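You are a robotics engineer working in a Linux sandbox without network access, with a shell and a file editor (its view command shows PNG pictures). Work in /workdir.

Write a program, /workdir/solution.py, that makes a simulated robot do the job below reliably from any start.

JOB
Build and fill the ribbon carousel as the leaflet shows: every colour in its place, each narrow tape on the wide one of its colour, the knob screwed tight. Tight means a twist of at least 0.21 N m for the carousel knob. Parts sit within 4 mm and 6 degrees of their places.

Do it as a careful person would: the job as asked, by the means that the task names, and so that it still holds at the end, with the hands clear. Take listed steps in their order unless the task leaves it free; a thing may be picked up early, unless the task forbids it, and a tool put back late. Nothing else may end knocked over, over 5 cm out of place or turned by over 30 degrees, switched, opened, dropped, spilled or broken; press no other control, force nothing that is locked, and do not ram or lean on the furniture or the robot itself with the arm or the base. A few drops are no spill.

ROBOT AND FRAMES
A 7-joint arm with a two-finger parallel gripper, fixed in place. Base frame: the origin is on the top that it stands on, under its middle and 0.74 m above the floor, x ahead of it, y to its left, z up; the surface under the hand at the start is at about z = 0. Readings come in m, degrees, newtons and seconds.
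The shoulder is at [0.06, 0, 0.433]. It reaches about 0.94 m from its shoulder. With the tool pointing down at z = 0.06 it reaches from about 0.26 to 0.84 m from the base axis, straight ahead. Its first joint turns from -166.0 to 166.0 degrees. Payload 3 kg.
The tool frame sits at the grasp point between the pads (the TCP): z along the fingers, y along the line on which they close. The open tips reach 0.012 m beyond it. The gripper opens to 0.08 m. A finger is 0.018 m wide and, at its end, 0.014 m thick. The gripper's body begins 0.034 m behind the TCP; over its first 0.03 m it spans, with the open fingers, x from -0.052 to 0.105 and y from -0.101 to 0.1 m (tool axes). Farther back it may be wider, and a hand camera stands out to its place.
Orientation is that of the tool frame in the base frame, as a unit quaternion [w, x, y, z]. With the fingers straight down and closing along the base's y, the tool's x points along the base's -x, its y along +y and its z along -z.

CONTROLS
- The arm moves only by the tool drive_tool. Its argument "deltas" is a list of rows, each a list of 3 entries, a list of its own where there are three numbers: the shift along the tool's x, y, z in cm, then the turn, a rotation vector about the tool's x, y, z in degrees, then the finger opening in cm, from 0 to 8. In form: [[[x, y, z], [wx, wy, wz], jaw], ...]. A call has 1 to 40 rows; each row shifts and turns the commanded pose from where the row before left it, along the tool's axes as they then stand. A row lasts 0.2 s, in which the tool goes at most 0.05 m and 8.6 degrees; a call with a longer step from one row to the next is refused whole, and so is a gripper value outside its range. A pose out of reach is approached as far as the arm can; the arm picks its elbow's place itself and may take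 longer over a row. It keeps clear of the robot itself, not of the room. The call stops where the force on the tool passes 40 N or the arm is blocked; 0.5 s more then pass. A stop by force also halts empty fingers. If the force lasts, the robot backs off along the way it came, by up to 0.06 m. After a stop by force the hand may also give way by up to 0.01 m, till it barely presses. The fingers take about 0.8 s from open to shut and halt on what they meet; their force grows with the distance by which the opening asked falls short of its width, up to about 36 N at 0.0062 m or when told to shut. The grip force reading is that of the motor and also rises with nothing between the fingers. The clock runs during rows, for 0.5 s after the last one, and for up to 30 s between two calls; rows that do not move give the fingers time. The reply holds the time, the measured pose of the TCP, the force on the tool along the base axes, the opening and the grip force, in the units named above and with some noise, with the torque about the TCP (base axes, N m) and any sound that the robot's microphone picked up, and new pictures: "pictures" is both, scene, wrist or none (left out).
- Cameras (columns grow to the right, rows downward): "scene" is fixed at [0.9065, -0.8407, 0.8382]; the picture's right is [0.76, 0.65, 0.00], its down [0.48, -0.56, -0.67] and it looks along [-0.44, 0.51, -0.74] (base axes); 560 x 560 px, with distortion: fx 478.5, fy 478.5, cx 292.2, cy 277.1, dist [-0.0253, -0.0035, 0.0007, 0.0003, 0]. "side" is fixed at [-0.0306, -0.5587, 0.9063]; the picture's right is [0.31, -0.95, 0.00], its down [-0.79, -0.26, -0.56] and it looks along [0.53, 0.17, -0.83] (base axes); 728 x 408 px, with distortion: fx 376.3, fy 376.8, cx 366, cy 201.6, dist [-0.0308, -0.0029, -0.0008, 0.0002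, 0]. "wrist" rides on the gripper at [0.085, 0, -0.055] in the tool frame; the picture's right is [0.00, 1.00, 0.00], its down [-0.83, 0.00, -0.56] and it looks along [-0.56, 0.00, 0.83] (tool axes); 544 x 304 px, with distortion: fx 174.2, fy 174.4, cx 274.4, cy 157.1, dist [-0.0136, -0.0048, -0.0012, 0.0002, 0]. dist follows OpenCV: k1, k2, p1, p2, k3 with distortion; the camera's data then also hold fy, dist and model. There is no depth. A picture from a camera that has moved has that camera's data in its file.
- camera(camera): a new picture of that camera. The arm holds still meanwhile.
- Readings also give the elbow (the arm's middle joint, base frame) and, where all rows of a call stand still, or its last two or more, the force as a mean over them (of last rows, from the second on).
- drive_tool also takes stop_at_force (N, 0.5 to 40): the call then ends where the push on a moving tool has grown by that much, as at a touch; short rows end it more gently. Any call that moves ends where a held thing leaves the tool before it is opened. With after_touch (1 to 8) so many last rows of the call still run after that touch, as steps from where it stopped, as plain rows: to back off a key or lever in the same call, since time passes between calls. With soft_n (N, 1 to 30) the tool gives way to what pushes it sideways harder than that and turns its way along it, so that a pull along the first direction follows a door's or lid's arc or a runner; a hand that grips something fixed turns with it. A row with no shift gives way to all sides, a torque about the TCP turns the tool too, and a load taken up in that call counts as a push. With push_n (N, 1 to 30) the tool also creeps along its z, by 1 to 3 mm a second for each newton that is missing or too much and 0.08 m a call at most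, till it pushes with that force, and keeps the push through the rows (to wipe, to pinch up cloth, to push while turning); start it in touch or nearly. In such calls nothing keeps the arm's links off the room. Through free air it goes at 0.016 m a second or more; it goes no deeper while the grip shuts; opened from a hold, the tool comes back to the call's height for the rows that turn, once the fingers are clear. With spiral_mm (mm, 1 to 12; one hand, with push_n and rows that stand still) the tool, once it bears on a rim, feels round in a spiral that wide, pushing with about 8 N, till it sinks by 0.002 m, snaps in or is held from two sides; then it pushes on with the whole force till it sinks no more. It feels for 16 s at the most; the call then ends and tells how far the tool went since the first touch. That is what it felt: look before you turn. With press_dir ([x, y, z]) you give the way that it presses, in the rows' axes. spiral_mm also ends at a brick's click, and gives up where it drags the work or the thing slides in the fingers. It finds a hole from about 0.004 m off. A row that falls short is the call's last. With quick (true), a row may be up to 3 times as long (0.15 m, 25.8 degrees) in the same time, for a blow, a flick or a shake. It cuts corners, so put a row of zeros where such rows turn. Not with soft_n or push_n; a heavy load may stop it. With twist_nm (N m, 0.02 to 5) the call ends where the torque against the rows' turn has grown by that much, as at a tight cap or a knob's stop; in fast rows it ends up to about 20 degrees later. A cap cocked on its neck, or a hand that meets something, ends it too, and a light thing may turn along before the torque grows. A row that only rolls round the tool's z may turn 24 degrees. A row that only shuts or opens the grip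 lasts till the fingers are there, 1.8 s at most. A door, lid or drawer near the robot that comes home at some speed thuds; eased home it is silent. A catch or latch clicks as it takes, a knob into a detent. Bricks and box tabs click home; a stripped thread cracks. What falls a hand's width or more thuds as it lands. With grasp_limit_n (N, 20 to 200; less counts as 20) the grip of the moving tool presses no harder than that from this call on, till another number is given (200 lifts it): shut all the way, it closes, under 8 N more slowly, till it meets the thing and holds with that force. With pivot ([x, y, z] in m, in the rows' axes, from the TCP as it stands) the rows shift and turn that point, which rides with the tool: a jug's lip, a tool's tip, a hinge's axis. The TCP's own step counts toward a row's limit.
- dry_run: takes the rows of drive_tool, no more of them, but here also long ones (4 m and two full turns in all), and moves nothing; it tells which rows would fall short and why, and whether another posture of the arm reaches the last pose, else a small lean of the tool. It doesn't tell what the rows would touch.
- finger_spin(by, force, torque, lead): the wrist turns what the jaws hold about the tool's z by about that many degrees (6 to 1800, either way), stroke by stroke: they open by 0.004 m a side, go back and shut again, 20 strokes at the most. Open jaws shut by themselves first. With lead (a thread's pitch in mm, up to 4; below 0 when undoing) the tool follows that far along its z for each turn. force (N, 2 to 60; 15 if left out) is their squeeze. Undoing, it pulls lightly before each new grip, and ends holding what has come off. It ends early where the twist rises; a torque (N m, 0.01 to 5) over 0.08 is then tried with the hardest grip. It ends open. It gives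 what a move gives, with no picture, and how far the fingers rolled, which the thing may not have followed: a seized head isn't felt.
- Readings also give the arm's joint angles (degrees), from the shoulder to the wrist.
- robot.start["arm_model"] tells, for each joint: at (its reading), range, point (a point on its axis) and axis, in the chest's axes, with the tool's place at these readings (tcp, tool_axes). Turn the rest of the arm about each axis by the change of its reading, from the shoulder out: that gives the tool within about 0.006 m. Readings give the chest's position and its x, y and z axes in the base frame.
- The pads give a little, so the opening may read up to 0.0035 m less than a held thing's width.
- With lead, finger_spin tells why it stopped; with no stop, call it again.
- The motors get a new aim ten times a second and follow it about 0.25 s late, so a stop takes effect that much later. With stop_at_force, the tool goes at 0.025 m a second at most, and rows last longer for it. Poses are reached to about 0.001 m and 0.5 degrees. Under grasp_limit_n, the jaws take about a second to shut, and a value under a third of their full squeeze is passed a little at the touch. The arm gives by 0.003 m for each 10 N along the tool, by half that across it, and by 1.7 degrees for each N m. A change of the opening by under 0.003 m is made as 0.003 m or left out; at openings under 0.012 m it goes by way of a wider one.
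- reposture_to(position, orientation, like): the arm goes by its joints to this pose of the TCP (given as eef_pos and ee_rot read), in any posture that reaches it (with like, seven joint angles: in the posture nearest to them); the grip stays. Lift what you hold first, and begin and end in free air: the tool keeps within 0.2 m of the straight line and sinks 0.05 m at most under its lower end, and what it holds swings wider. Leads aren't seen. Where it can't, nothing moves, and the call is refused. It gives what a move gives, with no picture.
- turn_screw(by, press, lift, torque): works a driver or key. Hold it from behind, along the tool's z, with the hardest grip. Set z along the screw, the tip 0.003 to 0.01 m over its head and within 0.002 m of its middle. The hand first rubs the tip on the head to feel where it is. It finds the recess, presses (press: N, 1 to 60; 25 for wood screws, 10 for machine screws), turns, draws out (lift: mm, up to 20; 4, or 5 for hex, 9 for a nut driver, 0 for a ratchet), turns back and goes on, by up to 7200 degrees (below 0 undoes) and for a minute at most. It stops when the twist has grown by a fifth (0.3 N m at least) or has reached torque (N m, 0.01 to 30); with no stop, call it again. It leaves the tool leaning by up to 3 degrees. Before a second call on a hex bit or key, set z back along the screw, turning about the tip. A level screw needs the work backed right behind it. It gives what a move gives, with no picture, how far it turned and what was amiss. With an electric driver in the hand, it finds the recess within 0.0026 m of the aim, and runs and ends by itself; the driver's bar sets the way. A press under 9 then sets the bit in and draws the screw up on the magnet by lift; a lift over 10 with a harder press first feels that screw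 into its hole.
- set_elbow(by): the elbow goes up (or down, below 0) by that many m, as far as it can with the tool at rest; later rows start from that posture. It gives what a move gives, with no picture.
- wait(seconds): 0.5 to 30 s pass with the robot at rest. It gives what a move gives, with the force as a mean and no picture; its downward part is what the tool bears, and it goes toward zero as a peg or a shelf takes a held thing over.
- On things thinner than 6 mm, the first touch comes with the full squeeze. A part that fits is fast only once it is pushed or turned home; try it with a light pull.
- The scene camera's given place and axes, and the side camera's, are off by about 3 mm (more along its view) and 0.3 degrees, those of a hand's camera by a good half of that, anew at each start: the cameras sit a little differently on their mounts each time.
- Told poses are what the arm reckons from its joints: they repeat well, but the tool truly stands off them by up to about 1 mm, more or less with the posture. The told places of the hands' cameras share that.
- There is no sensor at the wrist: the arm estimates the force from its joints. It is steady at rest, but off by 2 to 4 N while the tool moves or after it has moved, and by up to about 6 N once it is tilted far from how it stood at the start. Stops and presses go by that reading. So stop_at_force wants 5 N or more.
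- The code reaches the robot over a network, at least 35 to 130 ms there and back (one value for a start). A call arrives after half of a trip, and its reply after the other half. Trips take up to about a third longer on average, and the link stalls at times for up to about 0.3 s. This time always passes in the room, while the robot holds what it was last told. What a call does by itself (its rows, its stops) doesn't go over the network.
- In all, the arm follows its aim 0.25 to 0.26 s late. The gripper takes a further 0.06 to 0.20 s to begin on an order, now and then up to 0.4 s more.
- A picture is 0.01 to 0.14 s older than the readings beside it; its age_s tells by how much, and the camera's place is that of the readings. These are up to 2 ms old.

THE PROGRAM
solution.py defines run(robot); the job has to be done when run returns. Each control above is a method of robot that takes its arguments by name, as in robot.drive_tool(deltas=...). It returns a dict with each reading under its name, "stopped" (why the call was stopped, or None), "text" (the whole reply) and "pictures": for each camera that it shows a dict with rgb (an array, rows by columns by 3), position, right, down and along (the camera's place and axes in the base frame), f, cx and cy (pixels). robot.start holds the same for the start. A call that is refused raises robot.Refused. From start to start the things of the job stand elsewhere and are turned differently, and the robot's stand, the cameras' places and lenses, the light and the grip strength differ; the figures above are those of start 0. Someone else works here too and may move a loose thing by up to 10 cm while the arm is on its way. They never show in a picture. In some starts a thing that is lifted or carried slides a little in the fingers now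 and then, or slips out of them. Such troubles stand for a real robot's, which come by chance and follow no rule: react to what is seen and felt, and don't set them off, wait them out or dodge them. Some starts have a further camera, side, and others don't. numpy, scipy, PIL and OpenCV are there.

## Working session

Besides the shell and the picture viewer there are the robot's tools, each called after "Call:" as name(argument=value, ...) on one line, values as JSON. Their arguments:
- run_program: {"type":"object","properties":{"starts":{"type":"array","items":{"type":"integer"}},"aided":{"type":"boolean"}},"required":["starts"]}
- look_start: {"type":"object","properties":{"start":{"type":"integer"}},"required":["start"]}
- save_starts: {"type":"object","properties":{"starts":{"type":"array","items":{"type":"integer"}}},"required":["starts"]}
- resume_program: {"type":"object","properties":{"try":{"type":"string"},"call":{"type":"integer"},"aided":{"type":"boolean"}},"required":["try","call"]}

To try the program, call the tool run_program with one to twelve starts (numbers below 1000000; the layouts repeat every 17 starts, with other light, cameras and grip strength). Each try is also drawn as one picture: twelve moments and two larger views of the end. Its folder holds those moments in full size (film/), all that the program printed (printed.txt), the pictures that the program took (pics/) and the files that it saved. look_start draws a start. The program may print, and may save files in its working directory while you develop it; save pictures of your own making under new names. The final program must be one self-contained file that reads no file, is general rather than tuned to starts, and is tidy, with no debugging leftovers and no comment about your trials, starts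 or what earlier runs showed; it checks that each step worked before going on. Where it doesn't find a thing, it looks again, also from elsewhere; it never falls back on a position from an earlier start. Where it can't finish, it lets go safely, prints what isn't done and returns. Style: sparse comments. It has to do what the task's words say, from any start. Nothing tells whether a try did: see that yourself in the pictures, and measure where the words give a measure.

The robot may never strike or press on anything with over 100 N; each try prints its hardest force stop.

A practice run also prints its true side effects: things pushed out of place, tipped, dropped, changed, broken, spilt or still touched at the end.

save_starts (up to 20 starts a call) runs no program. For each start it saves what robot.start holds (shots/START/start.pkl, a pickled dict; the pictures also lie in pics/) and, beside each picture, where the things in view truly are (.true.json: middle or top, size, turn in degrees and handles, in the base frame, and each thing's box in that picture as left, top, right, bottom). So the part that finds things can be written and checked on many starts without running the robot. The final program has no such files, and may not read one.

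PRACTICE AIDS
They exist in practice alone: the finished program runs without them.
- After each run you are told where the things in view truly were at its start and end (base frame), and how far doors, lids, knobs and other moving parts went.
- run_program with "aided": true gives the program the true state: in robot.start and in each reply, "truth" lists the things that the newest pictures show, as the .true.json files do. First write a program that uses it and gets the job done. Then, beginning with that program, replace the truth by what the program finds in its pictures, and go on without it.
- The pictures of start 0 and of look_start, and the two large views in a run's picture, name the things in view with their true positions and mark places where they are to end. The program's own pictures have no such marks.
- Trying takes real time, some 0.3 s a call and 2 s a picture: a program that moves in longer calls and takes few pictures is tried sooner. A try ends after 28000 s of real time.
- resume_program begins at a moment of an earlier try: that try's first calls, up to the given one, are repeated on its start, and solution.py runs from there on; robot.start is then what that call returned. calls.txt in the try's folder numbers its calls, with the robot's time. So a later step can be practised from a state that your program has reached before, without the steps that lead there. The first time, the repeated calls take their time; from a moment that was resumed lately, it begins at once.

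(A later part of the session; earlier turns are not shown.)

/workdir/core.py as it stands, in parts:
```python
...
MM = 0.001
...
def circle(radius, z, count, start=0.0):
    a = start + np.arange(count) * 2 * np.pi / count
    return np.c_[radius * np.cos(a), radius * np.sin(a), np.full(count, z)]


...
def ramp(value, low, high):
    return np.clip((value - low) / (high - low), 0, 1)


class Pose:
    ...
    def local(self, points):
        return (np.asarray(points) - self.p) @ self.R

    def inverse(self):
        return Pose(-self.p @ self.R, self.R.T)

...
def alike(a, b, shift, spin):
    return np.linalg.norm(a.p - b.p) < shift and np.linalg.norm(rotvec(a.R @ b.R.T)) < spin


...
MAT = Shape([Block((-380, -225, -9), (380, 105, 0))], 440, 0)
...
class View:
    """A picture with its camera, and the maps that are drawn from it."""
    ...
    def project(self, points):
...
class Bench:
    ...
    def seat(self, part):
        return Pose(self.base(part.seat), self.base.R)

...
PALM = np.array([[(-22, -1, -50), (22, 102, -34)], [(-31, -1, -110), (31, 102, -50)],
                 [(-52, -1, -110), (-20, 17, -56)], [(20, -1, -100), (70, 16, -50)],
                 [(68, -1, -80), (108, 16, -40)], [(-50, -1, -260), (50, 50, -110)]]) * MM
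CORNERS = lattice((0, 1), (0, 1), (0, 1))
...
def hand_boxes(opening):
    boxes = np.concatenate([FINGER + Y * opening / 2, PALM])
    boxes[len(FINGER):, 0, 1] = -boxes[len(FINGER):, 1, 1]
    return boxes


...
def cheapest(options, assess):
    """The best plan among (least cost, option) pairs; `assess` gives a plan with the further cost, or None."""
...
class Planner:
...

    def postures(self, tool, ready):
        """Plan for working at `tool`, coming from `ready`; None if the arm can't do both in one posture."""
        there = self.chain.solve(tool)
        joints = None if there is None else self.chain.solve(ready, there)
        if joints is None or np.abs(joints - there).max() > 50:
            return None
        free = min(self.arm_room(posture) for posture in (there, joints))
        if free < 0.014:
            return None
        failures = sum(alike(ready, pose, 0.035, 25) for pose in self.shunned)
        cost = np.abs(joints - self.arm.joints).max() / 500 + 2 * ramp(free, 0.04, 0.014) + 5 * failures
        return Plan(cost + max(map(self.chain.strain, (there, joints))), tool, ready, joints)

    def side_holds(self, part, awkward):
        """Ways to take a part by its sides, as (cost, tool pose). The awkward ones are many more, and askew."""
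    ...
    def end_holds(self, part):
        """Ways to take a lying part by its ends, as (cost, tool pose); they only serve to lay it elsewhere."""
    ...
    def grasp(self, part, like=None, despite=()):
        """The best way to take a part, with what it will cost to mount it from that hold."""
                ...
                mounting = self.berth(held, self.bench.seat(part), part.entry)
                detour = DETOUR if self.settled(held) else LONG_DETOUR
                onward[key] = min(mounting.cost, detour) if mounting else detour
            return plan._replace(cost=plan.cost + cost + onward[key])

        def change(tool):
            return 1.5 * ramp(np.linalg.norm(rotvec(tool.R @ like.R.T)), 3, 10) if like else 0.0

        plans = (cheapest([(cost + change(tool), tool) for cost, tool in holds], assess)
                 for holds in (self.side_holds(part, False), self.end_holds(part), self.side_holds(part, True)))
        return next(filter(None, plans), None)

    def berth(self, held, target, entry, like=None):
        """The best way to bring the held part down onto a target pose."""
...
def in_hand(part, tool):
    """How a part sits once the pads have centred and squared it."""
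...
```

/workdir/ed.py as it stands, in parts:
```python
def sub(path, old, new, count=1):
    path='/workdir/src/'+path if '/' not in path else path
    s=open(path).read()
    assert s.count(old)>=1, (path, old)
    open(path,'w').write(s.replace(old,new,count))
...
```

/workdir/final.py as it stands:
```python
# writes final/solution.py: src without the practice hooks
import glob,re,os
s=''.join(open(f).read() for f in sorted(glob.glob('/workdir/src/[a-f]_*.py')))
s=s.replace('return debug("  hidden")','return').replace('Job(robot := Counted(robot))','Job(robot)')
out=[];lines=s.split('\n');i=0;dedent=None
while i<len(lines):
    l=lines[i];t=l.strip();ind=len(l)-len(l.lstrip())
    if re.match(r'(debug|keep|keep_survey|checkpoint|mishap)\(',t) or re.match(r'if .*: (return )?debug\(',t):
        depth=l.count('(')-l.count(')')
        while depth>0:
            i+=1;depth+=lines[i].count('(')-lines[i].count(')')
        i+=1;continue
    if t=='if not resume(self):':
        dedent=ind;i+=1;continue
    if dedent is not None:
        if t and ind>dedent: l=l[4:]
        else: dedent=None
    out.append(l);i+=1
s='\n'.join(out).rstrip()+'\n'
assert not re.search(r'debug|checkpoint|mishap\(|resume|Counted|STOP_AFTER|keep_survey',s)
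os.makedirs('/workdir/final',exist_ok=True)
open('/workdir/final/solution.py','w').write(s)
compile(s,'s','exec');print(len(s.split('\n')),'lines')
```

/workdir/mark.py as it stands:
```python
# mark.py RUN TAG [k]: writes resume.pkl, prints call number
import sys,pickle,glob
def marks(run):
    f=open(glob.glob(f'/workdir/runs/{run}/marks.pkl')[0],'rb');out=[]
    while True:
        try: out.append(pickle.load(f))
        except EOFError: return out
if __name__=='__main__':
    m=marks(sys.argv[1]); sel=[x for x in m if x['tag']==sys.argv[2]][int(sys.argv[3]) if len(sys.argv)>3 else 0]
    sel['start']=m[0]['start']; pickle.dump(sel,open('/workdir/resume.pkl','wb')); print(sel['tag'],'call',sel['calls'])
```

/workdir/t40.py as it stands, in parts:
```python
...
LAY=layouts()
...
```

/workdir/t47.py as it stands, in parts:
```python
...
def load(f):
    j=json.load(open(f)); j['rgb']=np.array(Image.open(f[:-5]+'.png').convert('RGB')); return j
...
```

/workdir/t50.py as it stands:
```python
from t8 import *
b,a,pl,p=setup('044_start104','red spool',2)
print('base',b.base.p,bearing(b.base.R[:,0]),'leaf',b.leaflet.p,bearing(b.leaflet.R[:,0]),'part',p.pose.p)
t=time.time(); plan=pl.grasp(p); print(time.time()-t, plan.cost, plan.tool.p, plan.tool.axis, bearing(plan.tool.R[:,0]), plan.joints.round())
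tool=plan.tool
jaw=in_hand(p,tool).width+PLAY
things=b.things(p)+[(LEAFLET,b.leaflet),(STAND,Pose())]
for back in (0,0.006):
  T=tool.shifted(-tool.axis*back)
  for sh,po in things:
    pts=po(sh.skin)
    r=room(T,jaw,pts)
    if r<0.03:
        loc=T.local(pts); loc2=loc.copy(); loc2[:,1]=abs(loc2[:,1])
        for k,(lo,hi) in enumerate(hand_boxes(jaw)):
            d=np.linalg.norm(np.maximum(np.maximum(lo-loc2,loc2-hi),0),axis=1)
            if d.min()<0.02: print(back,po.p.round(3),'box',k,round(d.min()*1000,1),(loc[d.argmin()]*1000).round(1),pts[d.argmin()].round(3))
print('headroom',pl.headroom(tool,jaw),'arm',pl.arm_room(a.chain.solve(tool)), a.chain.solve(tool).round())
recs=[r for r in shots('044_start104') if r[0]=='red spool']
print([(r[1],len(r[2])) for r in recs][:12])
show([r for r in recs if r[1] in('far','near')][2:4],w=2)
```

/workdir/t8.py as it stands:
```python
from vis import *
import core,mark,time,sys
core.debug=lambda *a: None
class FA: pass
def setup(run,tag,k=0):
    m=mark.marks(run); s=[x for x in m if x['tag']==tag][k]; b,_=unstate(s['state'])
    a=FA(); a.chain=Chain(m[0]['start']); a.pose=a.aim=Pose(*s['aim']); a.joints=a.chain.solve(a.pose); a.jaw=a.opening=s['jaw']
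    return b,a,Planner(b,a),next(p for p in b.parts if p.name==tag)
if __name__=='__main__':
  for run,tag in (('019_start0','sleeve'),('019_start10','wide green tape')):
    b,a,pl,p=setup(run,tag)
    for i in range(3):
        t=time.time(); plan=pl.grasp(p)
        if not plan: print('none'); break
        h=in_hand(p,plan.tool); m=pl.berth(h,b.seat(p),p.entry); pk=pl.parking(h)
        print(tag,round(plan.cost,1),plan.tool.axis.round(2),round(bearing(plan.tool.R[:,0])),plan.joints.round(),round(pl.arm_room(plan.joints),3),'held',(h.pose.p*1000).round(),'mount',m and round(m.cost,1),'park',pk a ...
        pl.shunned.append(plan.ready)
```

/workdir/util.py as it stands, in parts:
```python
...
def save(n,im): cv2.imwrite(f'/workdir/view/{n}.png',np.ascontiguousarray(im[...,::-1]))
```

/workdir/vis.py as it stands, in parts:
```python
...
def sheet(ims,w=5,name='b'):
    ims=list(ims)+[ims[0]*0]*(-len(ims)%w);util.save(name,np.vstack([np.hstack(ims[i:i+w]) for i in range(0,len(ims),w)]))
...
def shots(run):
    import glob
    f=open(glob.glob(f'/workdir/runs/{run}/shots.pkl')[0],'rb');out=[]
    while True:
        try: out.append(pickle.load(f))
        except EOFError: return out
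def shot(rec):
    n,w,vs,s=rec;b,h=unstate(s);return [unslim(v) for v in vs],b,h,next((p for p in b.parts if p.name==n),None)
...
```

View /workdir/view/b.png

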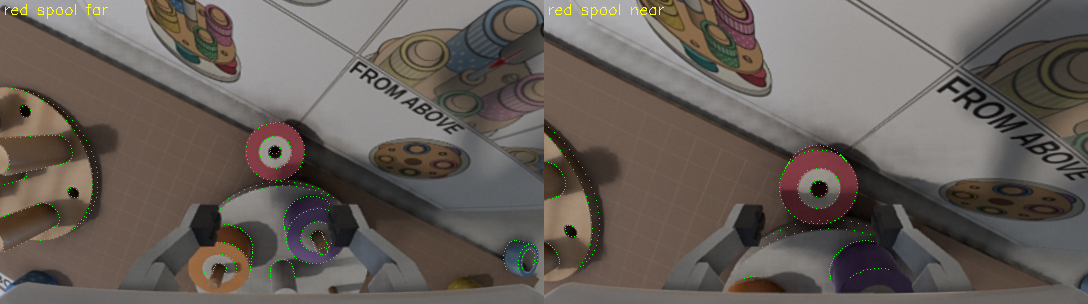

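```bash
cd /workdir && cat > t51.py <<'E'
from t8 import *
recs=[r for r in shots('044_start104') if r[0]=='red spool']
vs=[];
for r in recs[2:5]:
    v,b,h,p=shot(r); vs+=v
print(b.leaflet.p,b.leaflet.R.round(2), b.mat.p, b.mat.local(b.leaflet((0,-0.297,0))), b.leaflet((0,-0.297,0)))
ims=[]
for v in [vs[0],vs[1],vs[2],vs[4]]:
    k=1.5
    im=cv2.resize(np.uint8(np.clip(v.rgb*1.5,0,255)),None,fx=k,fy=k,interpolation=cv2.INTER_CUBIC)
    pts=b.leaflet(np.c_[np.linspace(-.21,.21,60),np.full(60,-.297),np.zeros(60)])
    for u in v.project(pts):
        if np.isfinite(u).all() and abs(u).max()<3000: cv2.circle(im,(int(u[0]*k),int(u[1]*k)),1,(0,255,0),-1)
    m=MAT.bodies[0]
    pts=b.mat(np.c_[np.linspace(m.low[0],m.high[0],90),np.full(90,m.high[1]),np.zeros(90)])
    for u in v.project(pts):
        if np.isfinite(u).all() and abs(u).max()<3000: cv2.circle(im,(int(u[0]*k),int(u[1]*k)),1,(255,255,0),-1)
    ims.append(im)
sheet(ims,2)
print(MAT.bodies[0].low,MAT.bodies[0].high)
E
python3 t51.py; ls shots | head -3; python3 -c "
import json,glob
f=sorted(glob.glob('shots/*/pics/*scene*.true.json'))[0]
for t in json.load(open(f)) if isinstance(json.load(open(f)),list) else json.load(open(f)).values(): print(str(t)[:200])
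" | head -30
```

```text
[0.32466998 0.32340312 0.26653158] [[ 0.71 -0.33  0.62]
 [ 0.7   0.33 -0.63]
 [-0.    0.88  0.47]] [0.55075252 0.1710888  0.009     ] [-0.05382751  0.12910481 -0.00523268] [0.42143673 0.22440748 0.00376732]
[-0.38  -0.225 -0.009] [0.38  0.105 0.   ]
0
1
10
0.0
[{'name': 'spool dowel', 'centre': [0.393, -0.478, 0.038], 'size': [0.01, 0.01, 0.058], 'yaw': 0.0, 'tilt': 0, 'foot_top_z': [0.009, 0.067], 'box': [215, 308, 222, 323]}, {'name': 'ribbon spool', 'cen
```

View /workdir/view/b.png

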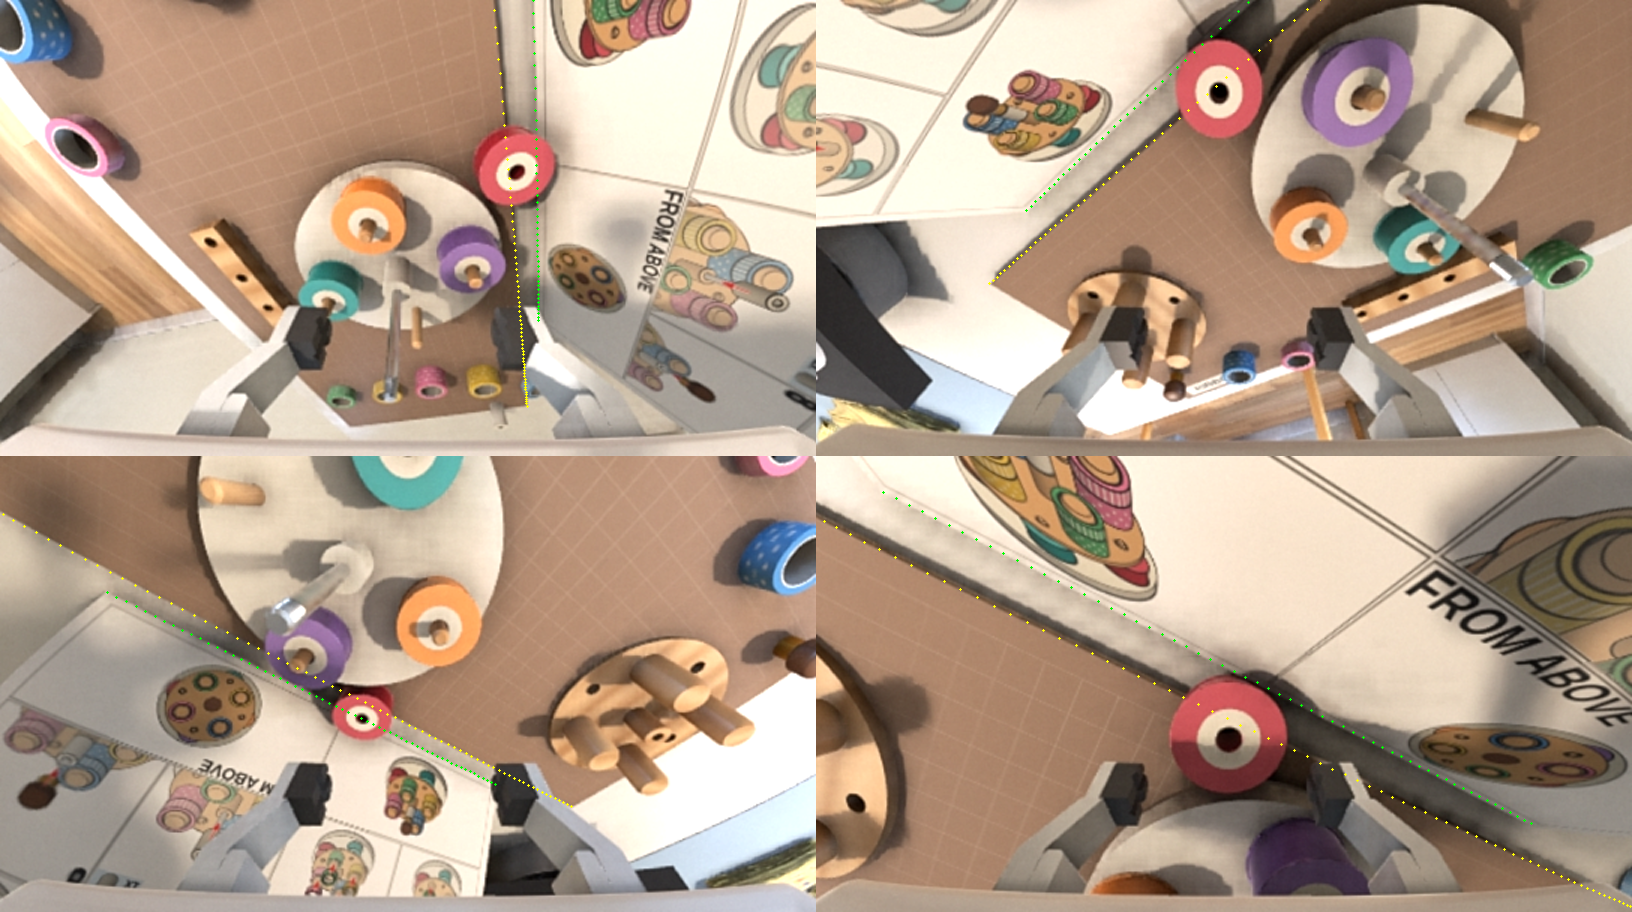

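```bash
cd /workdir && cp solution.py sol_debug_044.py && cat > solution.py <<'E'
import numpy as np
from scipy.spatial.transform import Rotation
from PIL import Image
def run(robot):
    r=robot.start
    def show(tag,r):
        R=Rotation.from_quat(np.roll(r['ee_rot'],-1)).as_matrix()
        F,T=np.array(r['force']),np.array(r['ft_torque'])
        print(tag,np.round(r['eef_pos'],4),'F',F.round(1),'T',T.round(2),'Ftool',(F@R).round(1),'Ttool',(T@R).round(2),r.get('stopped'),r['joint angles'])
    show('start',r)
    r=robot.wait(seconds=1); show('rest',r)
    for i in range(3):
        r=robot.drive_tool(deltas=[[[0,0,0.7],[0,0,0],6.6]]+[[[0,0,0],[0,0,0],6.6]]*3); show('down',r)
    for i in range(8):
        r=robot.drive_tool(deltas=[[[0,0,0.15],[0,0,0],6.6]]+[[[0,0,0],[0,0,0],6.6]]*3); show('down',r)
        if np.linalg.norm(r['force'])>22: break
    for c in ('wrist','scene','side'):
        try: robot.camera(camera=c)
        except Exception as e: print(e)
E
```

```text
(no output)
```

Call:
resume_program(try="044_start104", call=167)

```text
start 104: the program ran to its end; ended at 371 s after 15 calls; force stops 1, the hardest at 40 N; side effects: rc ribbon purple is still touched; picture: runs/045_start104/film.png
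truly, at the start (base frame, m): spool dowel middle [0.616, 0.01, 0.038], turned 45.0 degrees; ribbon spool middle [0.409, 0.1, 0.022], turned 45.0 degrees; spool dowel middle [0.647, 0.042, 0.038], turned 45.0 degrees; ribbon spool middle [0.81, 0.369, 0.022], turned -119.0 degrees; spool dowel middle [0.679, 0.074, 0.038], turned 45.0 degrees; ribbon spool middle [0.716, 0.207, 0.022], turned 136.0 degrees; spool dowel middle [0.711, 0.106, 0.038], turned 45.0 degrees; ribbon spool middle [0.472, 0.037, 0.022], turned 45.0 degrees; carousel deck middle [0.37, -0.056, 0.035], turned -41.0 degrees; wide washi tape roll middle [0.734, 0.313, 0.022], turned 45.0 degrees; narrow washi tape roll middle [0.576, -0.091, 0.017], turned 96.0 degrees; wide washi tape roll middle [0.503, -0.122, 0.022], turned -94.0 degrees; narrow washi tape roll middle [0.678, 0.468, 0.013], turned 51.0 degrees; wide washi tape roll middle [0.695, 0.377, 0.022], turned -10.0 degrees; narrow washi tape roll middle [0.799, 0.275, 0.017], turned 0.0 degrees; wide washi tape roll middle [0.782, 0.103, 0.022], turned 0.0 degrees
truly, at the end (base frame, m): spool dowel middle [0.597, 0.212, 0.044], turned 130.0 degrees; ribbon spool middle [0.433, 0.199, 0.022], turned 30.0 degrees; spool dowel middle [0.509, 0.211, 0.044], turned -129.0 degrees; ribbon spool middle [0.508, 0.211, 0.044], turned 33.0 degrees; spool dowel middle [0.51, 0.123, 0.044], turned 59.0 degrees; ribbon spool middle [0.51, 0.123, 0.044], turned 22.0 degrees; spool dowel middle [0.598, 0.124, 0.044], turned 177.0 degrees; ribbon spool middle [0.599, 0.124, 0.044], turned 20.0 degrees; carousel deck middle [0.37, -0.056, 0.035], turned -41.0 degrees; wide washi tape roll middle [0.734, 0.313, 0.022], turned 45.0 degrees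; narrow washi tape roll middle [0.576, -0.091, 0.017], turned 96.0 degrees; wide washi tape roll middle [0.503, -0.122, 0.022], turned -94.0 degrees; narrow washi tape roll middle [0.677, 0.468, 0.013], turned 51.0 degrees; wide washi tape roll middle [0.695, 0.377, 0.022], turned -10.0 degrees; narrow washi tape roll middle [0.799, 0.275, 0.017], turned 0.0 degrees; wide washi tape roll middle [0.782, 0.103, 0.022], turned 0.0 degrees
start [0.4459 0.1928 0.0575] F [0.6 0.9 0.9] T [ 0.06 -0.06  0.25] Ftool [ 0.1  1.1 -0.9] Ttool [ 0.03 -0.03 -0.26] None [12.5, 36.8, 9.5, 132.2, 21.9, 30.4, 17.8]
rest [0.4459 0.1926 0.0576] F [0.6 0.9 0.8] T [ 0.07 -0.07  0.26] Ftool [ 0.   1.1 -0.8] Ttool [ 0.02 -0.03 -0.28] None [12.5, 36.7, 9.5, 132.2, 21.9, 30.4, 17.8]
down [0.4434 0.194  0.0514] F [0.8 0.5 1.6] T [ 0.07 -0.06  0.31] Ftool [ 0.1  0.8 -1.7] Ttool [ 0.05 -0.02 -0.32] None [12.6, 37.7, 9.7, 132.1, 22.1, 29.6, 17.7]
down [0.4411 0.1948 0.0452] F [0.2 0.  1.3] T [ 0.26 -0.15  0.35] Ftool [ 0.3  0.1 -1.3] Ttool [-0.13 -0.05 -0.44] None [12.6, 38.6, 9.9, 132.0, 22.3, 28.7, 17.5]
down [0.4388 0.196  0.038 ] F [1.  1.  0.6] T [0.03 0.   0.3 ] Ftool [-0.4  1.3 -0.8] Ttool [ 0.09  0.02 -0.29] None [12.7, 39.8, 10.0, 131.7, 22.5, 27.9, 17.4]
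down [0.4378 0.1961 0.0368] F [1.5 1.  0.2] T [0.05 0.03 0.29] Ftool [-1.   1.4 -0.6] Ttool [ 0.08  0.06 -0.28] None [12.7, 39.9, 10.1, 131.8, 22.5, 27.6, 17.3]
down [0.4376 0.1969 0.0358] F [ 0.4  0.4 -0.1] T [ 0.17 -0.07  0.24] Ftool [-0.3  0.5  0. ] Ttool [-0.07 -0.   -0.29] None [12.8, 40.1, 10.1, 131.6, 22.5, 27.5, 17.4]
down [0.4374 0.1967 0.0353] F [ 1.9 -0.2  2.5] T [ 0.19 -0.16  0.21] Ftool [-0.7  0.5 -3. ] Ttool [-0.13 -0.08 -0.29] None [12.8, 40.1, 10.2, 131.8, 22.6, 27.1, 17.3]
down [0.4379 0.1972 0.035 ] F [ 2.1 -0.6  4.4] T [ 0.18 -0.37  0.21] Ftool [-0.3  0.3 -4.9] Ttool [-0.18 -0.29 -0.32] None [12.8, 40.1, 10.2, 131.9, 22.7, 26.6, 17.3]
down [0.438  0.1973 0.0347] F [ 2.2 -2.   6.7] T [ 0.18 -0.55  0.11] Ftool [ 0.1 -0.9 -7.3] Ttool [-0.27 -0.46 -0.26] None [12.8, 40.2, 10.3, 132.0, 22.8, 26.1, 17.3]
down [0.4379 0.1975 0.0341] F [ 2.5 -2.5  9.8] T [ 0.19 -0.76  0.11] Ftool [  0.8  -1.1 -10.3] Ttool [-0.33 -0.66 -0.29] None [12.9, 40.2, 10.3, 132.2, 22.9, 25.7, 17.2]
down [0.4381 0.1975 0.0337] F [ 1.9 -2.4 12.2] T [ 0.14 -0.88  0.11] Ftool [  2.2  -1.  -12.3] Ttool [-0.32 -0.78 -0.29] None [12.9, 40.2, 10.4, 132.3, 22.9, 25.1, 17.2]
down [0.4382 0.1973 0.0334] F [ 2.9 -2.1 14.6] T [ 0.09 -0.97  0.12] Ftool [  2.3  -0.3 -14.9] Ttool [-0.3  -0.89 -0.3 ] None [12.9, 40.2, 10.4, 132.5, 23.0, 24.7, 17.2]
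```

```bash
cd /workdir && cp sol_debug_044.py solution.py; ls runs/045_start104/pics | tail -8; python3 - <<'E'
from PIL import Image
import glob
fs=sorted(glob.glob('runs/045_start104/pics/*.png'))[-3:]
print(fs,[Image.open(f).size for f in fs])
import json,numpy as np
ims=[]
for f in fs:
    if 'wrist' in f: continue
    d=json.load(open(f[:-4]+'.json')); 
    p=np.array([0.47,0.2,0.07])-d['position']; u=d['cx']+d['f']*(p@d['right'])/(p@d['along']); v=d['cy']+d['f']*(p@d['down'])/(p@d['along'])
    ims.append(Image.open(f).crop((int(u-60),int(v-70),int(u+60),int(v+50))).resize((480,480),Image.BICUBIC))
o=Image.new('RGB',(480*len(ims),480))
for i,m in enumerate(ims): o.paste(m,(480*i,0))
o.save('view/b.png')
E
```

```text
198_wrist.json
198_wrist.png
211_wrist.json
211_wrist.png
212_scene.json
212_scene.png
213_side.json
213_side.png
['runs/045_start104/pics/211_wrist.png', 'runs/045_start104/pics/212_scene.png', 'runs/045_start104/pics/213_side.png'] [(544, 304), (560, 560), (728, 408)]
```

View /workdir/view/b.png

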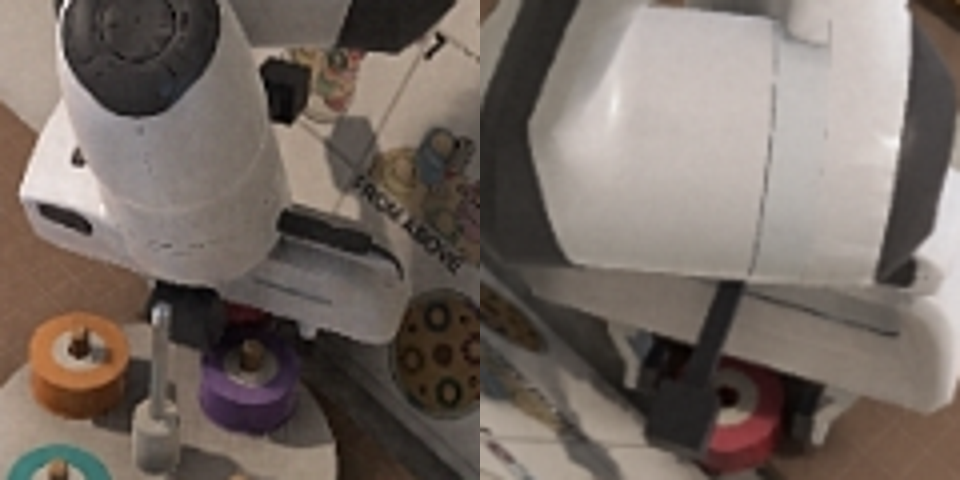

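```bash
cd /workdir && cat > t52.py <<'E'
from t8 import *
import json
from PIL import Image
def load(f):
    d=json.load(open(f+'.json')); d['rgb']=np.array(Image.open(f+'.png'))[...,:3]; return View(d)
b,a,pl,p=setup('044_start104','red spool',2)
w=load('runs/045_start104/pics/211_wrist'); v=load('runs/045_start104/pics/212_scene')
m=mark.marks('044_start104'); lens=Pose(*m[0]['lens'])
tool=w.told@lens.inverse(); print(tool.p)
sp=next(q for q in b.parts if q.name=='purple spool')
loc=tool.local(b.seat(sp)(sp.shape.skin)); 
for ymax in (0.016,0.02,0.025):
  s=loc[(abs(loc[:,1])<ymax)&(loc[:,0]>-0.053)]; print(ymax,(s[s[:,2].argmin()]*1000).round(1) if len(s) else None)
k=8; c=v.project(np.array([0.48,0.19,0.07])); 
im=cv2.warpAffine(np.uint8(np.clip(255*(v.rgb/255)**0.55,0,255)),np.array([[k,0,400-k*c[0]],[0,k,320-k*c[1]]]),(800,640),flags=cv2.INTER_CUBIC)
P=lambda q:tuple(int(x) for x in (v.project(q)-c)*k+(400,320))
for n in (3,5):
    lo,hi=hand_boxes(0.066)[n]
    cs=lo+CORNERS*(hi-lo)
    for i in range(8):
        for j in range(i):
            if (CORNERS[i]!=CORNERS[j]).sum()==1: cv2.line(im,P(tool(cs[i])),P(tool(cs[j])),(0,255,0) if n==5 else (255,255,0),1)
for q in b.seat(sp)(circle(0.026,sp.shape.height,40)): cv2.circle(im,P(q),1,(255,0,0),-1)
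util.save('b',im)
E
python3 t52.py; grep -n -A12 "class Hand" src/*.py | head -60
```

```text
[0.43809268 0.19771793 0.03364699]
0.016 [-51.9   9.3 -44.3]
0.02 [-51.9   9.3 -44.3]
0.025 [-51.9   9.3 -44.3]
```

View /workdir/view/b.png

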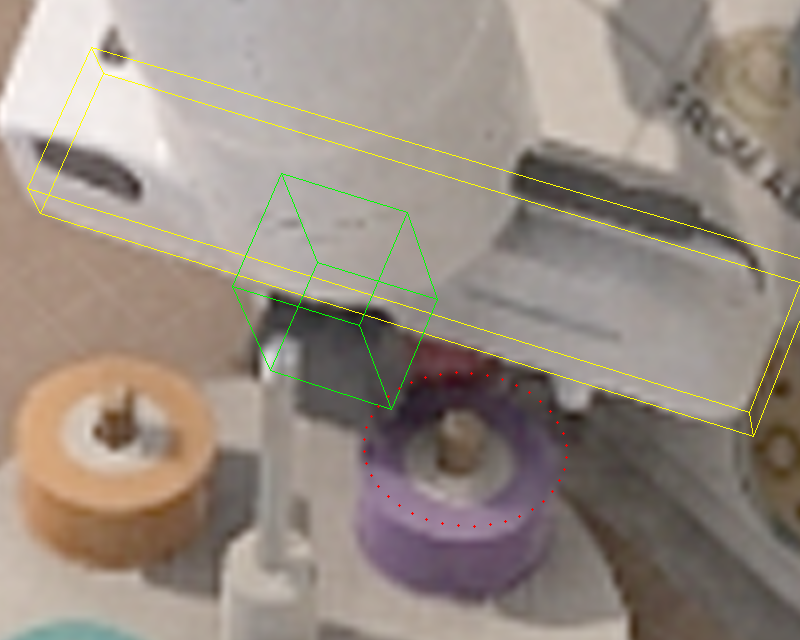

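```bash
cd /workdir && cp core.py core_old.py && python3 - <<'E'
from ed import *
sub('e_plan.py','[(-52, -1, -110), (-20, 17, -56)]','[(-53, -1, -110), (-20, 17, -43)]')
sub('e_plan.py','''        failures = sum(alike(ready, pose, 0.035, 25) for pose in self.shunned)
        cost = np.abs(joints - self.arm.joints).max() / 500 + 2 * ramp(free, 0.04, 0.014) + 5 * failures
''','''        cost = np.abs(joints - self.arm.joints).max() / 500 + 2 * ramp(free, 0.04, 0.014) + 5 * self.failures(ready)
''')
sub('e_plan.py','''    def postures(self, tool, ready):''','''    def failures(self, ready):
        return sum(alike(ready, pose, 0.035, 25) for pose in self.shunned)

    def postures(self, tool, ready):''')
sub('e_plan.py','''        plans = (cheapest([(cost + change(tool), tool) for cost, tool in holds], assess)
                 for holds in (self.side_holds(part, False), self.end_holds(part), self.side_holds(part, True)))
        return next(filter(None, plans), None)
''','''        plans = []
        for holds in (self.side_holds(part, False), self.end_holds(part), self.side_holds(part, True)):
            plans.append(cheapest([(cost + change(tool), tool) for cost, tool in holds], assess))
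            if plans[-1] and self.failures(plans[-1].ready) < 2:
                break
        return min(filter(None, plans), key=lambda plan: plan.cost, default=None)
''')
E
./build.sh; python3 t50.py | head -20; grep -n "hand_boxes\|PALM" src/*.py; cat t40.py t37.py | head -80
```

```text
base [0.55387626 0.16684184 0.009     ] 45.72764590138543 leaf [0.32466998 0.32340312 0.26653158] 44.66291326543078 part [0.43293215 0.19904919 0.00883645]
32.10911417007446 10.824277776343536 [0.43520666 0.19832173 0.03215511] [-0.26275288  0.08296877 -0.96128929] 171.35048970740044 [ 17.  28.   7. 137.  15.  28.  18.]
0 [0.554 0.167 0.009] box 3 15.4 [-37.4  24.8 -34.4] [0.484 0.214 0.056]
0 [0.554 0.167 0.009] box 4 16.8 [-38.1  18.6 -34.8] [0.484 0.208 0.056]
0 [0.554 0.167 0.009] box 5 3.1 [-53.2   0.4 -39.9] [0.496 0.188 0.056]
0 [0.325 0.323 0.267] box 0 4.1 [13.6 45.8 11.6] [0.427 0.246 0.027]
0 [0.325 0.323 0.267] box 1 11.1 [14.  60.1  0.5] [0.431 0.26  0.038]
0 [0.325 0.323 0.267] box 2 16.3 [21.8 64.2 -9. ] [0.427 0.264 0.049]
0 [0.325 0.323 0.267] box 3 1.6 [ 15.3 103.1 -32.9] [0.446 0.299 0.072]
0 [0.325 0.323 0.267] box 4 7.1 [ 38.1 100.9 -50.3] [0.429 0.299 0.095]
0 [0.325 0.323 0.267] box 7 3.6 [ 96.7  18.6 -37.5] [0.356 0.228 0.095]
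0.006 [0.554 0.167 0.009] box 3 16.4 [-37.4  24.8 -28.4] [0.484 0.214 0.056]
0.006 [0.554 0.167 0.009] box 5 5.8 [-57.1  21.1 -44.2] [0.506 0.207 0.066]
0.006 [0.325 0.323 0.267] box 0 7.0 [13.6 45.8 17.6] [0.427 0.246 0.027]
0.006 [0.325 0.323 0.267] box 1 16.0 [21.8 64.2 -3. ] [0.427 0.264 0.049]
0.006 [0.325 0.323 0.267] box 3 5.2 [ 23.  107.1 -36.4] [0.442 0.304 0.084]
0.006 [0.325 0.323 0.267] box 4 9.1 [ 38.1 100.9 -44.3] [0.429 0.299 0.095]
0.006 [0.325 0.323 0.267] box 7 3.8 [111.7  12.3 -39.4] [0.343 0.223 0.107]
headroom 0.007067735757522594 arm 0.033056208396216306 [ 17.  39.   8. 135.  17.  19.  16.]
[('far', 1), ('near', 1), ('survey', 3), ('far', 1), ('near', 1), ('far', 1), ('near', 1), ('far', 1), ('near', 1), ('far', 1), ('near', 1), ('far', 1)]
src/e_plan.py:7:PALM = np.array([[(-22, -1, -50), (22, 102, -34)], [(-31, -1, -110), (31, 102, -50)],
src/e_plan.py:39:def hand_boxes(opening):
src/e_plan.py:40:    boxes = np.concatenate([FINGER + Y * opening / 2, PALM])
src/e_plan.py:56:    for low, high in hand_boxes(opening):
src/e_plan.py:81:        boxes = hand_boxes(opening)
# Monte Carlo: a part is moved by up to 10 cm just before it is taken
from t8 import *
from multiprocessing import Pool
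import pickle,glob,os
def layouts():
    if os.path.exists('/tmp/layouts.pkl'): return pickle.load(open('/tmp/layouts.pkl','rb'))
    out={}
    for run,rec in pickle.load(open('/tmp/surveys.pkl','rb')):
        k=int(run.split('start')[1])%17
        if k in out: continue
        b,a,pl,p=setup(run,'dowel 1')
        if not all(p.pose for p in b.parts): continue
        vs,c,_,_=shot(rec); c.find_mat(vs); c.find_leaflet(vs); out[k]=(run,(c.leaflet.p,c.leaflet.R),(c.mat.p,c.mat.R))
    pickle.dump(out,open('/tmp/layouts.pkl','wb')); return out
LAY=layouts()
def case(seed):
    rng=np.random.default_rng(seed); k=int(rng.choice(sorted(LAY))); run,lf,mat=LAY[k]
    b,a,pl,_=setup(run,'dowel 1'); b.leaflet,b.mat=Pose(*lf),Pose(*mat)
    i=int(rng.integers(4,19))
    for q in b.parts[:i]: q.pose,q.mounted,q.racked=None,True,False
    p=b.parts[i]; mid=p.pose(p.shape.middle); lying=abs(p.pose.axis[2])<.6; R=p.pose.R; p.pose=None
    cloud=b.cloud(); cloud=cloud[cloud[:,2]<.07]
    for _ in range(200):
        place=mid+turn(Z*rng.uniform(0,360))@X*rng.uniform(.04,.1); place[2]=0
        loc=b.mat.local(place); r=np.linalg.norm((place-a.chain.shoulder)[:2])
        if np.linalg.norm(cloud[:,:2]-place[:2],axis=1).min()<p.shape.radius+.008 or loc[1]<-.265+p.shape.radius or r>.85 or STAND.distance(place+Z*.01)<p.shape.radius+.01: continue
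        if b.leaflet.local(place)[2]<0 and abs(b.leaflet.local(place)[0])<.21: continue
        break
    else: return None
    st=b.stances(p.shape,place); p.pose=st[-1] if p.shape is not DECK else st[int(rng.integers(len(st)))]
    return k,b,a,pl,p,r,loc
def one(seed):
    c=case(seed)
    if not c: return None
    k,b,a,pl,p,r,loc=c; t=time.time()
    plan=pl.grasp(p); tag=f'{seed} L{k} {p.name} r {r:.3f} kit {loc[:2].round(3)} tilt {angle(p.pose.axis,Z):.0f}'
    if not plan:
        others=[o for o in b.parts if o.pose and o is not p and np.linalg.norm(o.pose.p-p.pose.p)<.12+o.shape.radius]
        return tag+(' neighbours' if others and pl.grasp(p,despite=others) else ' NONE')
    if pl.route(plan.joints) is None: return tag+' NOROUTE'
    h=in_hand(p,plan.tool); m=pl.berth(h,b.seat(p),p.entry); p.pose=None
    if not m and not pl.parking(h): return tag+' NOPARK'
    return '' if plan.cost<20 else tag+f' cost {plan.cost:.0f}'
if __name__=='__main__':
    with Pool(2) as P: res=P.map(one,eval(sys.argv[1]),4)
    print(sum(r is not None for r in res),'cases'); print('\n'.join(r for r in res if r))
from t8 import *
import collections
b,a,pl,p=setup('035_start53','narrow blue tape',1)
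print(p.pose.p)
cloud=b.cloud(p,near=p.pose.p); c=collections.Counter(); rows=[]
for cost,tool in pl.side_holds(p,False):
    there=a.chain.solve(tool)
    if there is None: c['ik']+=1; continue
    j=a.chain.solve(tool.shifted(-tool.axis*STAND_OFF),there)
    if j is None: c['ik2']+=1; continue
    rows.append((min(pl.arm_room(there),pl.arm_room(j)),cost,angle(tool.axis,-Z),bearing(tool.R[:,0]),there.round(),room(tool,.058,cloud)))
print(c,len(rows)); rows.sort(key=lambda r:-r[0])
for r in rows[:8]: print(np.round(r[:4],3),r[4],round(r[5],3))
j=rows[0][4]; _,pts,ax=a.chain.forward(j); print(b.mat.local(pts).round(3)); print(b.mat.local(b.leaflet([(-.21,0,0),(.21,0,0),(.21,-.297,0)])).round(3))
```

```bash
cd /workdir && grep -n "STOP_AFTER" src/*.py build.sh final.py; cat build.sh; python3 mark.py 044_start104 'red spool' 1; cat > t53.py <<'E'
# regular plans with the old and the new hand model
from t40 import *
def one(k):
    run,lf,mat=LAY[k]; out=[]
    for i in range(0,19):
        res=[]
        for z in (-56,-43):
            core.PALM[2,1,2]=z*MM
            b,a,pl,_=setup(run,'dowel 1'); b.leaflet,b.mat=Pose(*lf),Pose(*mat)
            for q in b.parts[:i]: q.pose,q.mounted,q.racked=None,True,False
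            p=b.parts[i]; plan=pl.grasp(p)
            if plan:
                h=in_hand(p,plan.tool); m=pl.berth(h,b.seat(p),p.entry)
                res.append((round(plan.cost,1),m and round(m.cost,1)))
            else: res.append((99,None))
        if abs(res[0][0]-res[1][0])>0.4 or (res[0][1] is None)!=(res[1][1] is None): out.append(f'L{k} {p.name} {res}')
    print(k,'done','\n'.join(out),flush=True)
for k in sorted(LAY): one(k)
E
nohup python3 t53.py > /tmp/t53.txt 2>&1 &
```

```text
src/f_job.py:441:            if step[0].name == STOP_AFTER: return debug("halt")
src/z_debug.py:118:STOP_AFTER = None
final.py:20:assert not re.search(r'debug|checkpoint|mishap\(|resume|Counted|STOP_AFTER|keep_survey',s)
#!/bin/bash
cd /workdir; cat src/*.py > core.py; [ "$1" = "-n" ] || cp core.py solution.py; python3 -m py_compile core.py
red spool call 156
```

```bash
cd /workdir && sed -i 's/^STOP_AFTER = None/STOP_AFTER = "deck"/' solution.py && python3 mark.py 044_start104 'red spool' 1
```

```text
red spool call 156
```

Call:
resume_program(try="044_start104", call=156)

```text
start 104: the program ran to its end; ended at 821 s after 79 calls; force stops 1, the hardest at 40 N; side effects: none; picture: runs/046_start104/film.png
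truly, at the start (base frame, m): spool dowel middle [0.616, 0.01, 0.038], turned 45.0 degrees; ribbon spool middle [0.409, 0.1, 0.022], turned 45.0 degrees; spool dowel middle [0.647, 0.042, 0.038], turned 45.0 degrees; ribbon spool middle [0.81, 0.369, 0.022], turned -119.0 degrees; spool dowel middle [0.679, 0.074, 0.038], turned 45.0 degrees; ribbon spool middle [0.716, 0.207, 0.022], turned 136.0 degrees; spool dowel middle [0.711, 0.106, 0.038], turned 45.0 degrees; ribbon spool middle [0.472, 0.037, 0.022], turned 45.0 degrees; carousel deck middle [0.37, -0.056, 0.035], turned -41.0 degrees; wide washi tape roll middle [0.734, 0.313, 0.022], turned 45.0 degrees; narrow washi tape roll middle [0.576, -0.091, 0.017], turned 96.0 degrees; wide washi tape roll middle [0.503, -0.122, 0.022], turned -94.0 degrees; narrow washi tape roll middle [0.678, 0.468, 0.013], turned 51.0 degrees; wide washi tape roll middle [0.695, 0.377, 0.022], turned -10.0 degrees; narrow washi tape roll middle [0.799, 0.275, 0.017], turned 0.0 degrees; wide washi tape roll middle [0.782, 0.103, 0.022], turned 0.0 degrees
truly, at the end (base frame, m): spool dowel middle [0.597, 0.212, 0.044], turned 130.0 degrees; ribbon spool middle [0.433, 0.199, 0.022], turned 30.0 degrees; spool dowel middle [0.509, 0.211, 0.044], turned -129.0 degrees; ribbon spool middle [0.509, 0.211, 0.044], turned 33.0 degrees; spool dowel middle [0.51, 0.123, 0.044], turned 60.0 degrees; ribbon spool middle [0.51, 0.123, 0.044], turned 22.0 degrees; spool dowel middle [0.598, 0.124, 0.044], turned 178.0 degrees; ribbon spool middle [0.599, 0.124, 0.044], turned 20.0 degrees; carousel deck middle [0.37, -0.056, 0.035], turned -41.0 degrees; wide washi tape roll middle [0.734, 0.313, 0.022], turned 45.0 degrees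; narrow washi tape roll middle [0.576, -0.091, 0.017], turned 96.0 degrees; wide washi tape roll middle [0.503, -0.122, 0.022], turned -94.0 degrees; narrow washi tape roll middle [0.678, 0.468, 0.013], turned 51.0 degrees; wide washi tape roll middle [0.695, 0.377, 0.022], turned -10.0 degrees; narrow washi tape roll middle [0.799, 0.275, 0.017], turned 0.0 degrees; wide washi tape roll middle [0.782, 0.103, 0.022], turned 0.0 degrees
Stopped: the red spool is out of reach or hemmed in.
Not done: red spool, deck, wide green tape, wide yellow tape, wide blue tape, wide pink tape, narrow green tape, narrow yellow tape, narrow blue tape, narrow pink tape, sleeve, knob.
```

```bash
cd /workdir; cat /tmp/t53.txt; pgrep -f t53.py; grep -n "^SPOOL\|^WIDE\|^NARROW\|^SLEEVE\|^KNOB" -A1 src/a_head.py; sed -n 1,30p runs/046_start104/log.txt | cut -c1-200
```

```text
0 done 
1 done 
2 done L2 purple spool [(np.float64(9.3), None), (np.float64(9.8), None)]
3 done 
4 done 
5 done 
6 done 
7 done 
8 done 
9 done L9 wide blue tape [(np.float64(0.8), np.float64(0.4)), (np.float64(3.2), np.float64(0.4))]
10 done 
11 done 
12 done L12 narrow pink tape [(np.float64(2.8), np.float64(1.6)), (np.float64(3.7), np.float64(1.3))]
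13 done 
14 done 
15 done 
16 done 
234:SPOOL = Shape([Lathe([(26, 0), (26, 26)], bore=5.5, marks=[(0, 0, 14.2, 0), (0, 0, 14.2, 26)])], 26, 26, plain=14.2)
235:WIDE = Shape([Lathe([(22, 0), (22, 25)], bore=15)], 22, 25, plain=17)
236:NARROW = Shape([Lathe([(22, 0), (22, 15)], bore=15)], 22, 15, plain=17)
237:SLEEVE = Shape([Lathe([(11, 0), (11, 33.8)], bore=4.4)], 11, 33.8, plain=5)
238:KNOB = Shape([Lathe([(9, 0), (9, 15.2), (13.6, 15.3), (15.6, 19), (15.6, 30.6), (12.5, 33.2), (6.2, 35)],
239-                    soft=range(1, 7))], 15.6, 35)
== red spool call 156 t 0.0
route 1 [[0.486, 0.144, 0.155]] [19.0, 18.0, -0.0, 146.0, 0.0, 16.0, -10.0]
route 1 [[0.448, 0.131, 0.155]] [19.0, 14.0, -0.0, 153.0, 0.0, 13.0, 100.0]
route 1 [[0.486, 0.144, 0.155]] [19.0, 18.0, -0.0, 146.0, 0.0, 16.0, -150.0]
HEMMED red spool [0.433, 0.1992, 0.0083] [0.0, -0.0, 1.0]
== red spool call 162 t 287.0
HEMMED red spool [0.433, 0.1992, 0.0083] [0.0, -0.0, 1.0]
route 1 [[0.433, 0.199, 0.185]] [28.0, 10.0, -0.0, 152.0, 0.0, 18.0, -10.0]
route 1 [[0.468, 0.218, 0.145]] [28.0, 21.0, -0.0, 143.0, 0.0, 16.0, 100.0]
route 1 [[0.433, 0.199, 0.145]] [28.0, 17.0, -0.0, 150.0, 0.0, 12.0, -150.0]
  spot red spool 0.896 [-0.13, -0.6, -0.31] [0.4329, 0.1986, 0.008] 0.084
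== red spool call 168 t 331.5
HEMMED red spool [0.4329, 0.1986, 0.008] [0.0, -0.0, 1.0]
route 1 [[0.433, 0.199, 0.185]] [28.0, 10.0, -0.0, 152.0, 0.0, 18.0, -10.0]
route 1 [[0.468, 0.217, 0.145]] [28.0, 21.0, -0.0, 143.0, 0.0, 16.0, 100.0]
route 1 [[0.433, 0.199, 0.145]] [28.0, 17.0, -0.0, 151.0, 0.0, 12.0, -150.0]
  spot red spool 0.892 [-0.02, -0.01, -0.09] [0.4328, 0.1986, 0.0079] 0.113
== red spool call 174 t 376.0
HEMMED red spool [0.4328, 0.1986, 0.0079] [0.0, -0.0, 1.0]
route 1 [[0.433, 0.199, 0.185]] [28.0, 10.0, -0.0, 152.0, 0.0, 18.0, -10.0]
route 1 [[0.468, 0.217, 0.145]] [28.0, 21.0, -0.0, 143.0, 0.0, 16.0, 100.0]
route 1 [[0.433, 0.199, 0.145]] [28.0, 17.0, -0.0, 151.0, 0.0, 12.0, -150.0]
  spot red spool 0.898 [0.1119, 0.1047, 0.1532] [0.4329, 0.1987, 0.008] 0.149
== red spool call 180 t 420.5
HEMMED red spool [0.4329, 0.1987, 0.008] [0.0, -0.0, 1.0]
route 1 [[0.433, 0.199, 0.185]] [28.0, 10.0, -0.0, 152.0, 0.0, 18.0, -10.0]
route 1 [[0.468, 0.217, 0.145]] [28.0, 21.0, -0.0, 143.0, 0.0, 16.0, 100.0]
route 1 [[0.433, 0.199, 0.145]] [28.0, 17.0, -0.0, 150.0, 0.0, 12.0, -150.0]
  spot red spool 0.891 [0.13, 0.02, -0.08] [0.4331, 0.1987, 0.0079] 0.181
== red spool call 186 t 465.0
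```

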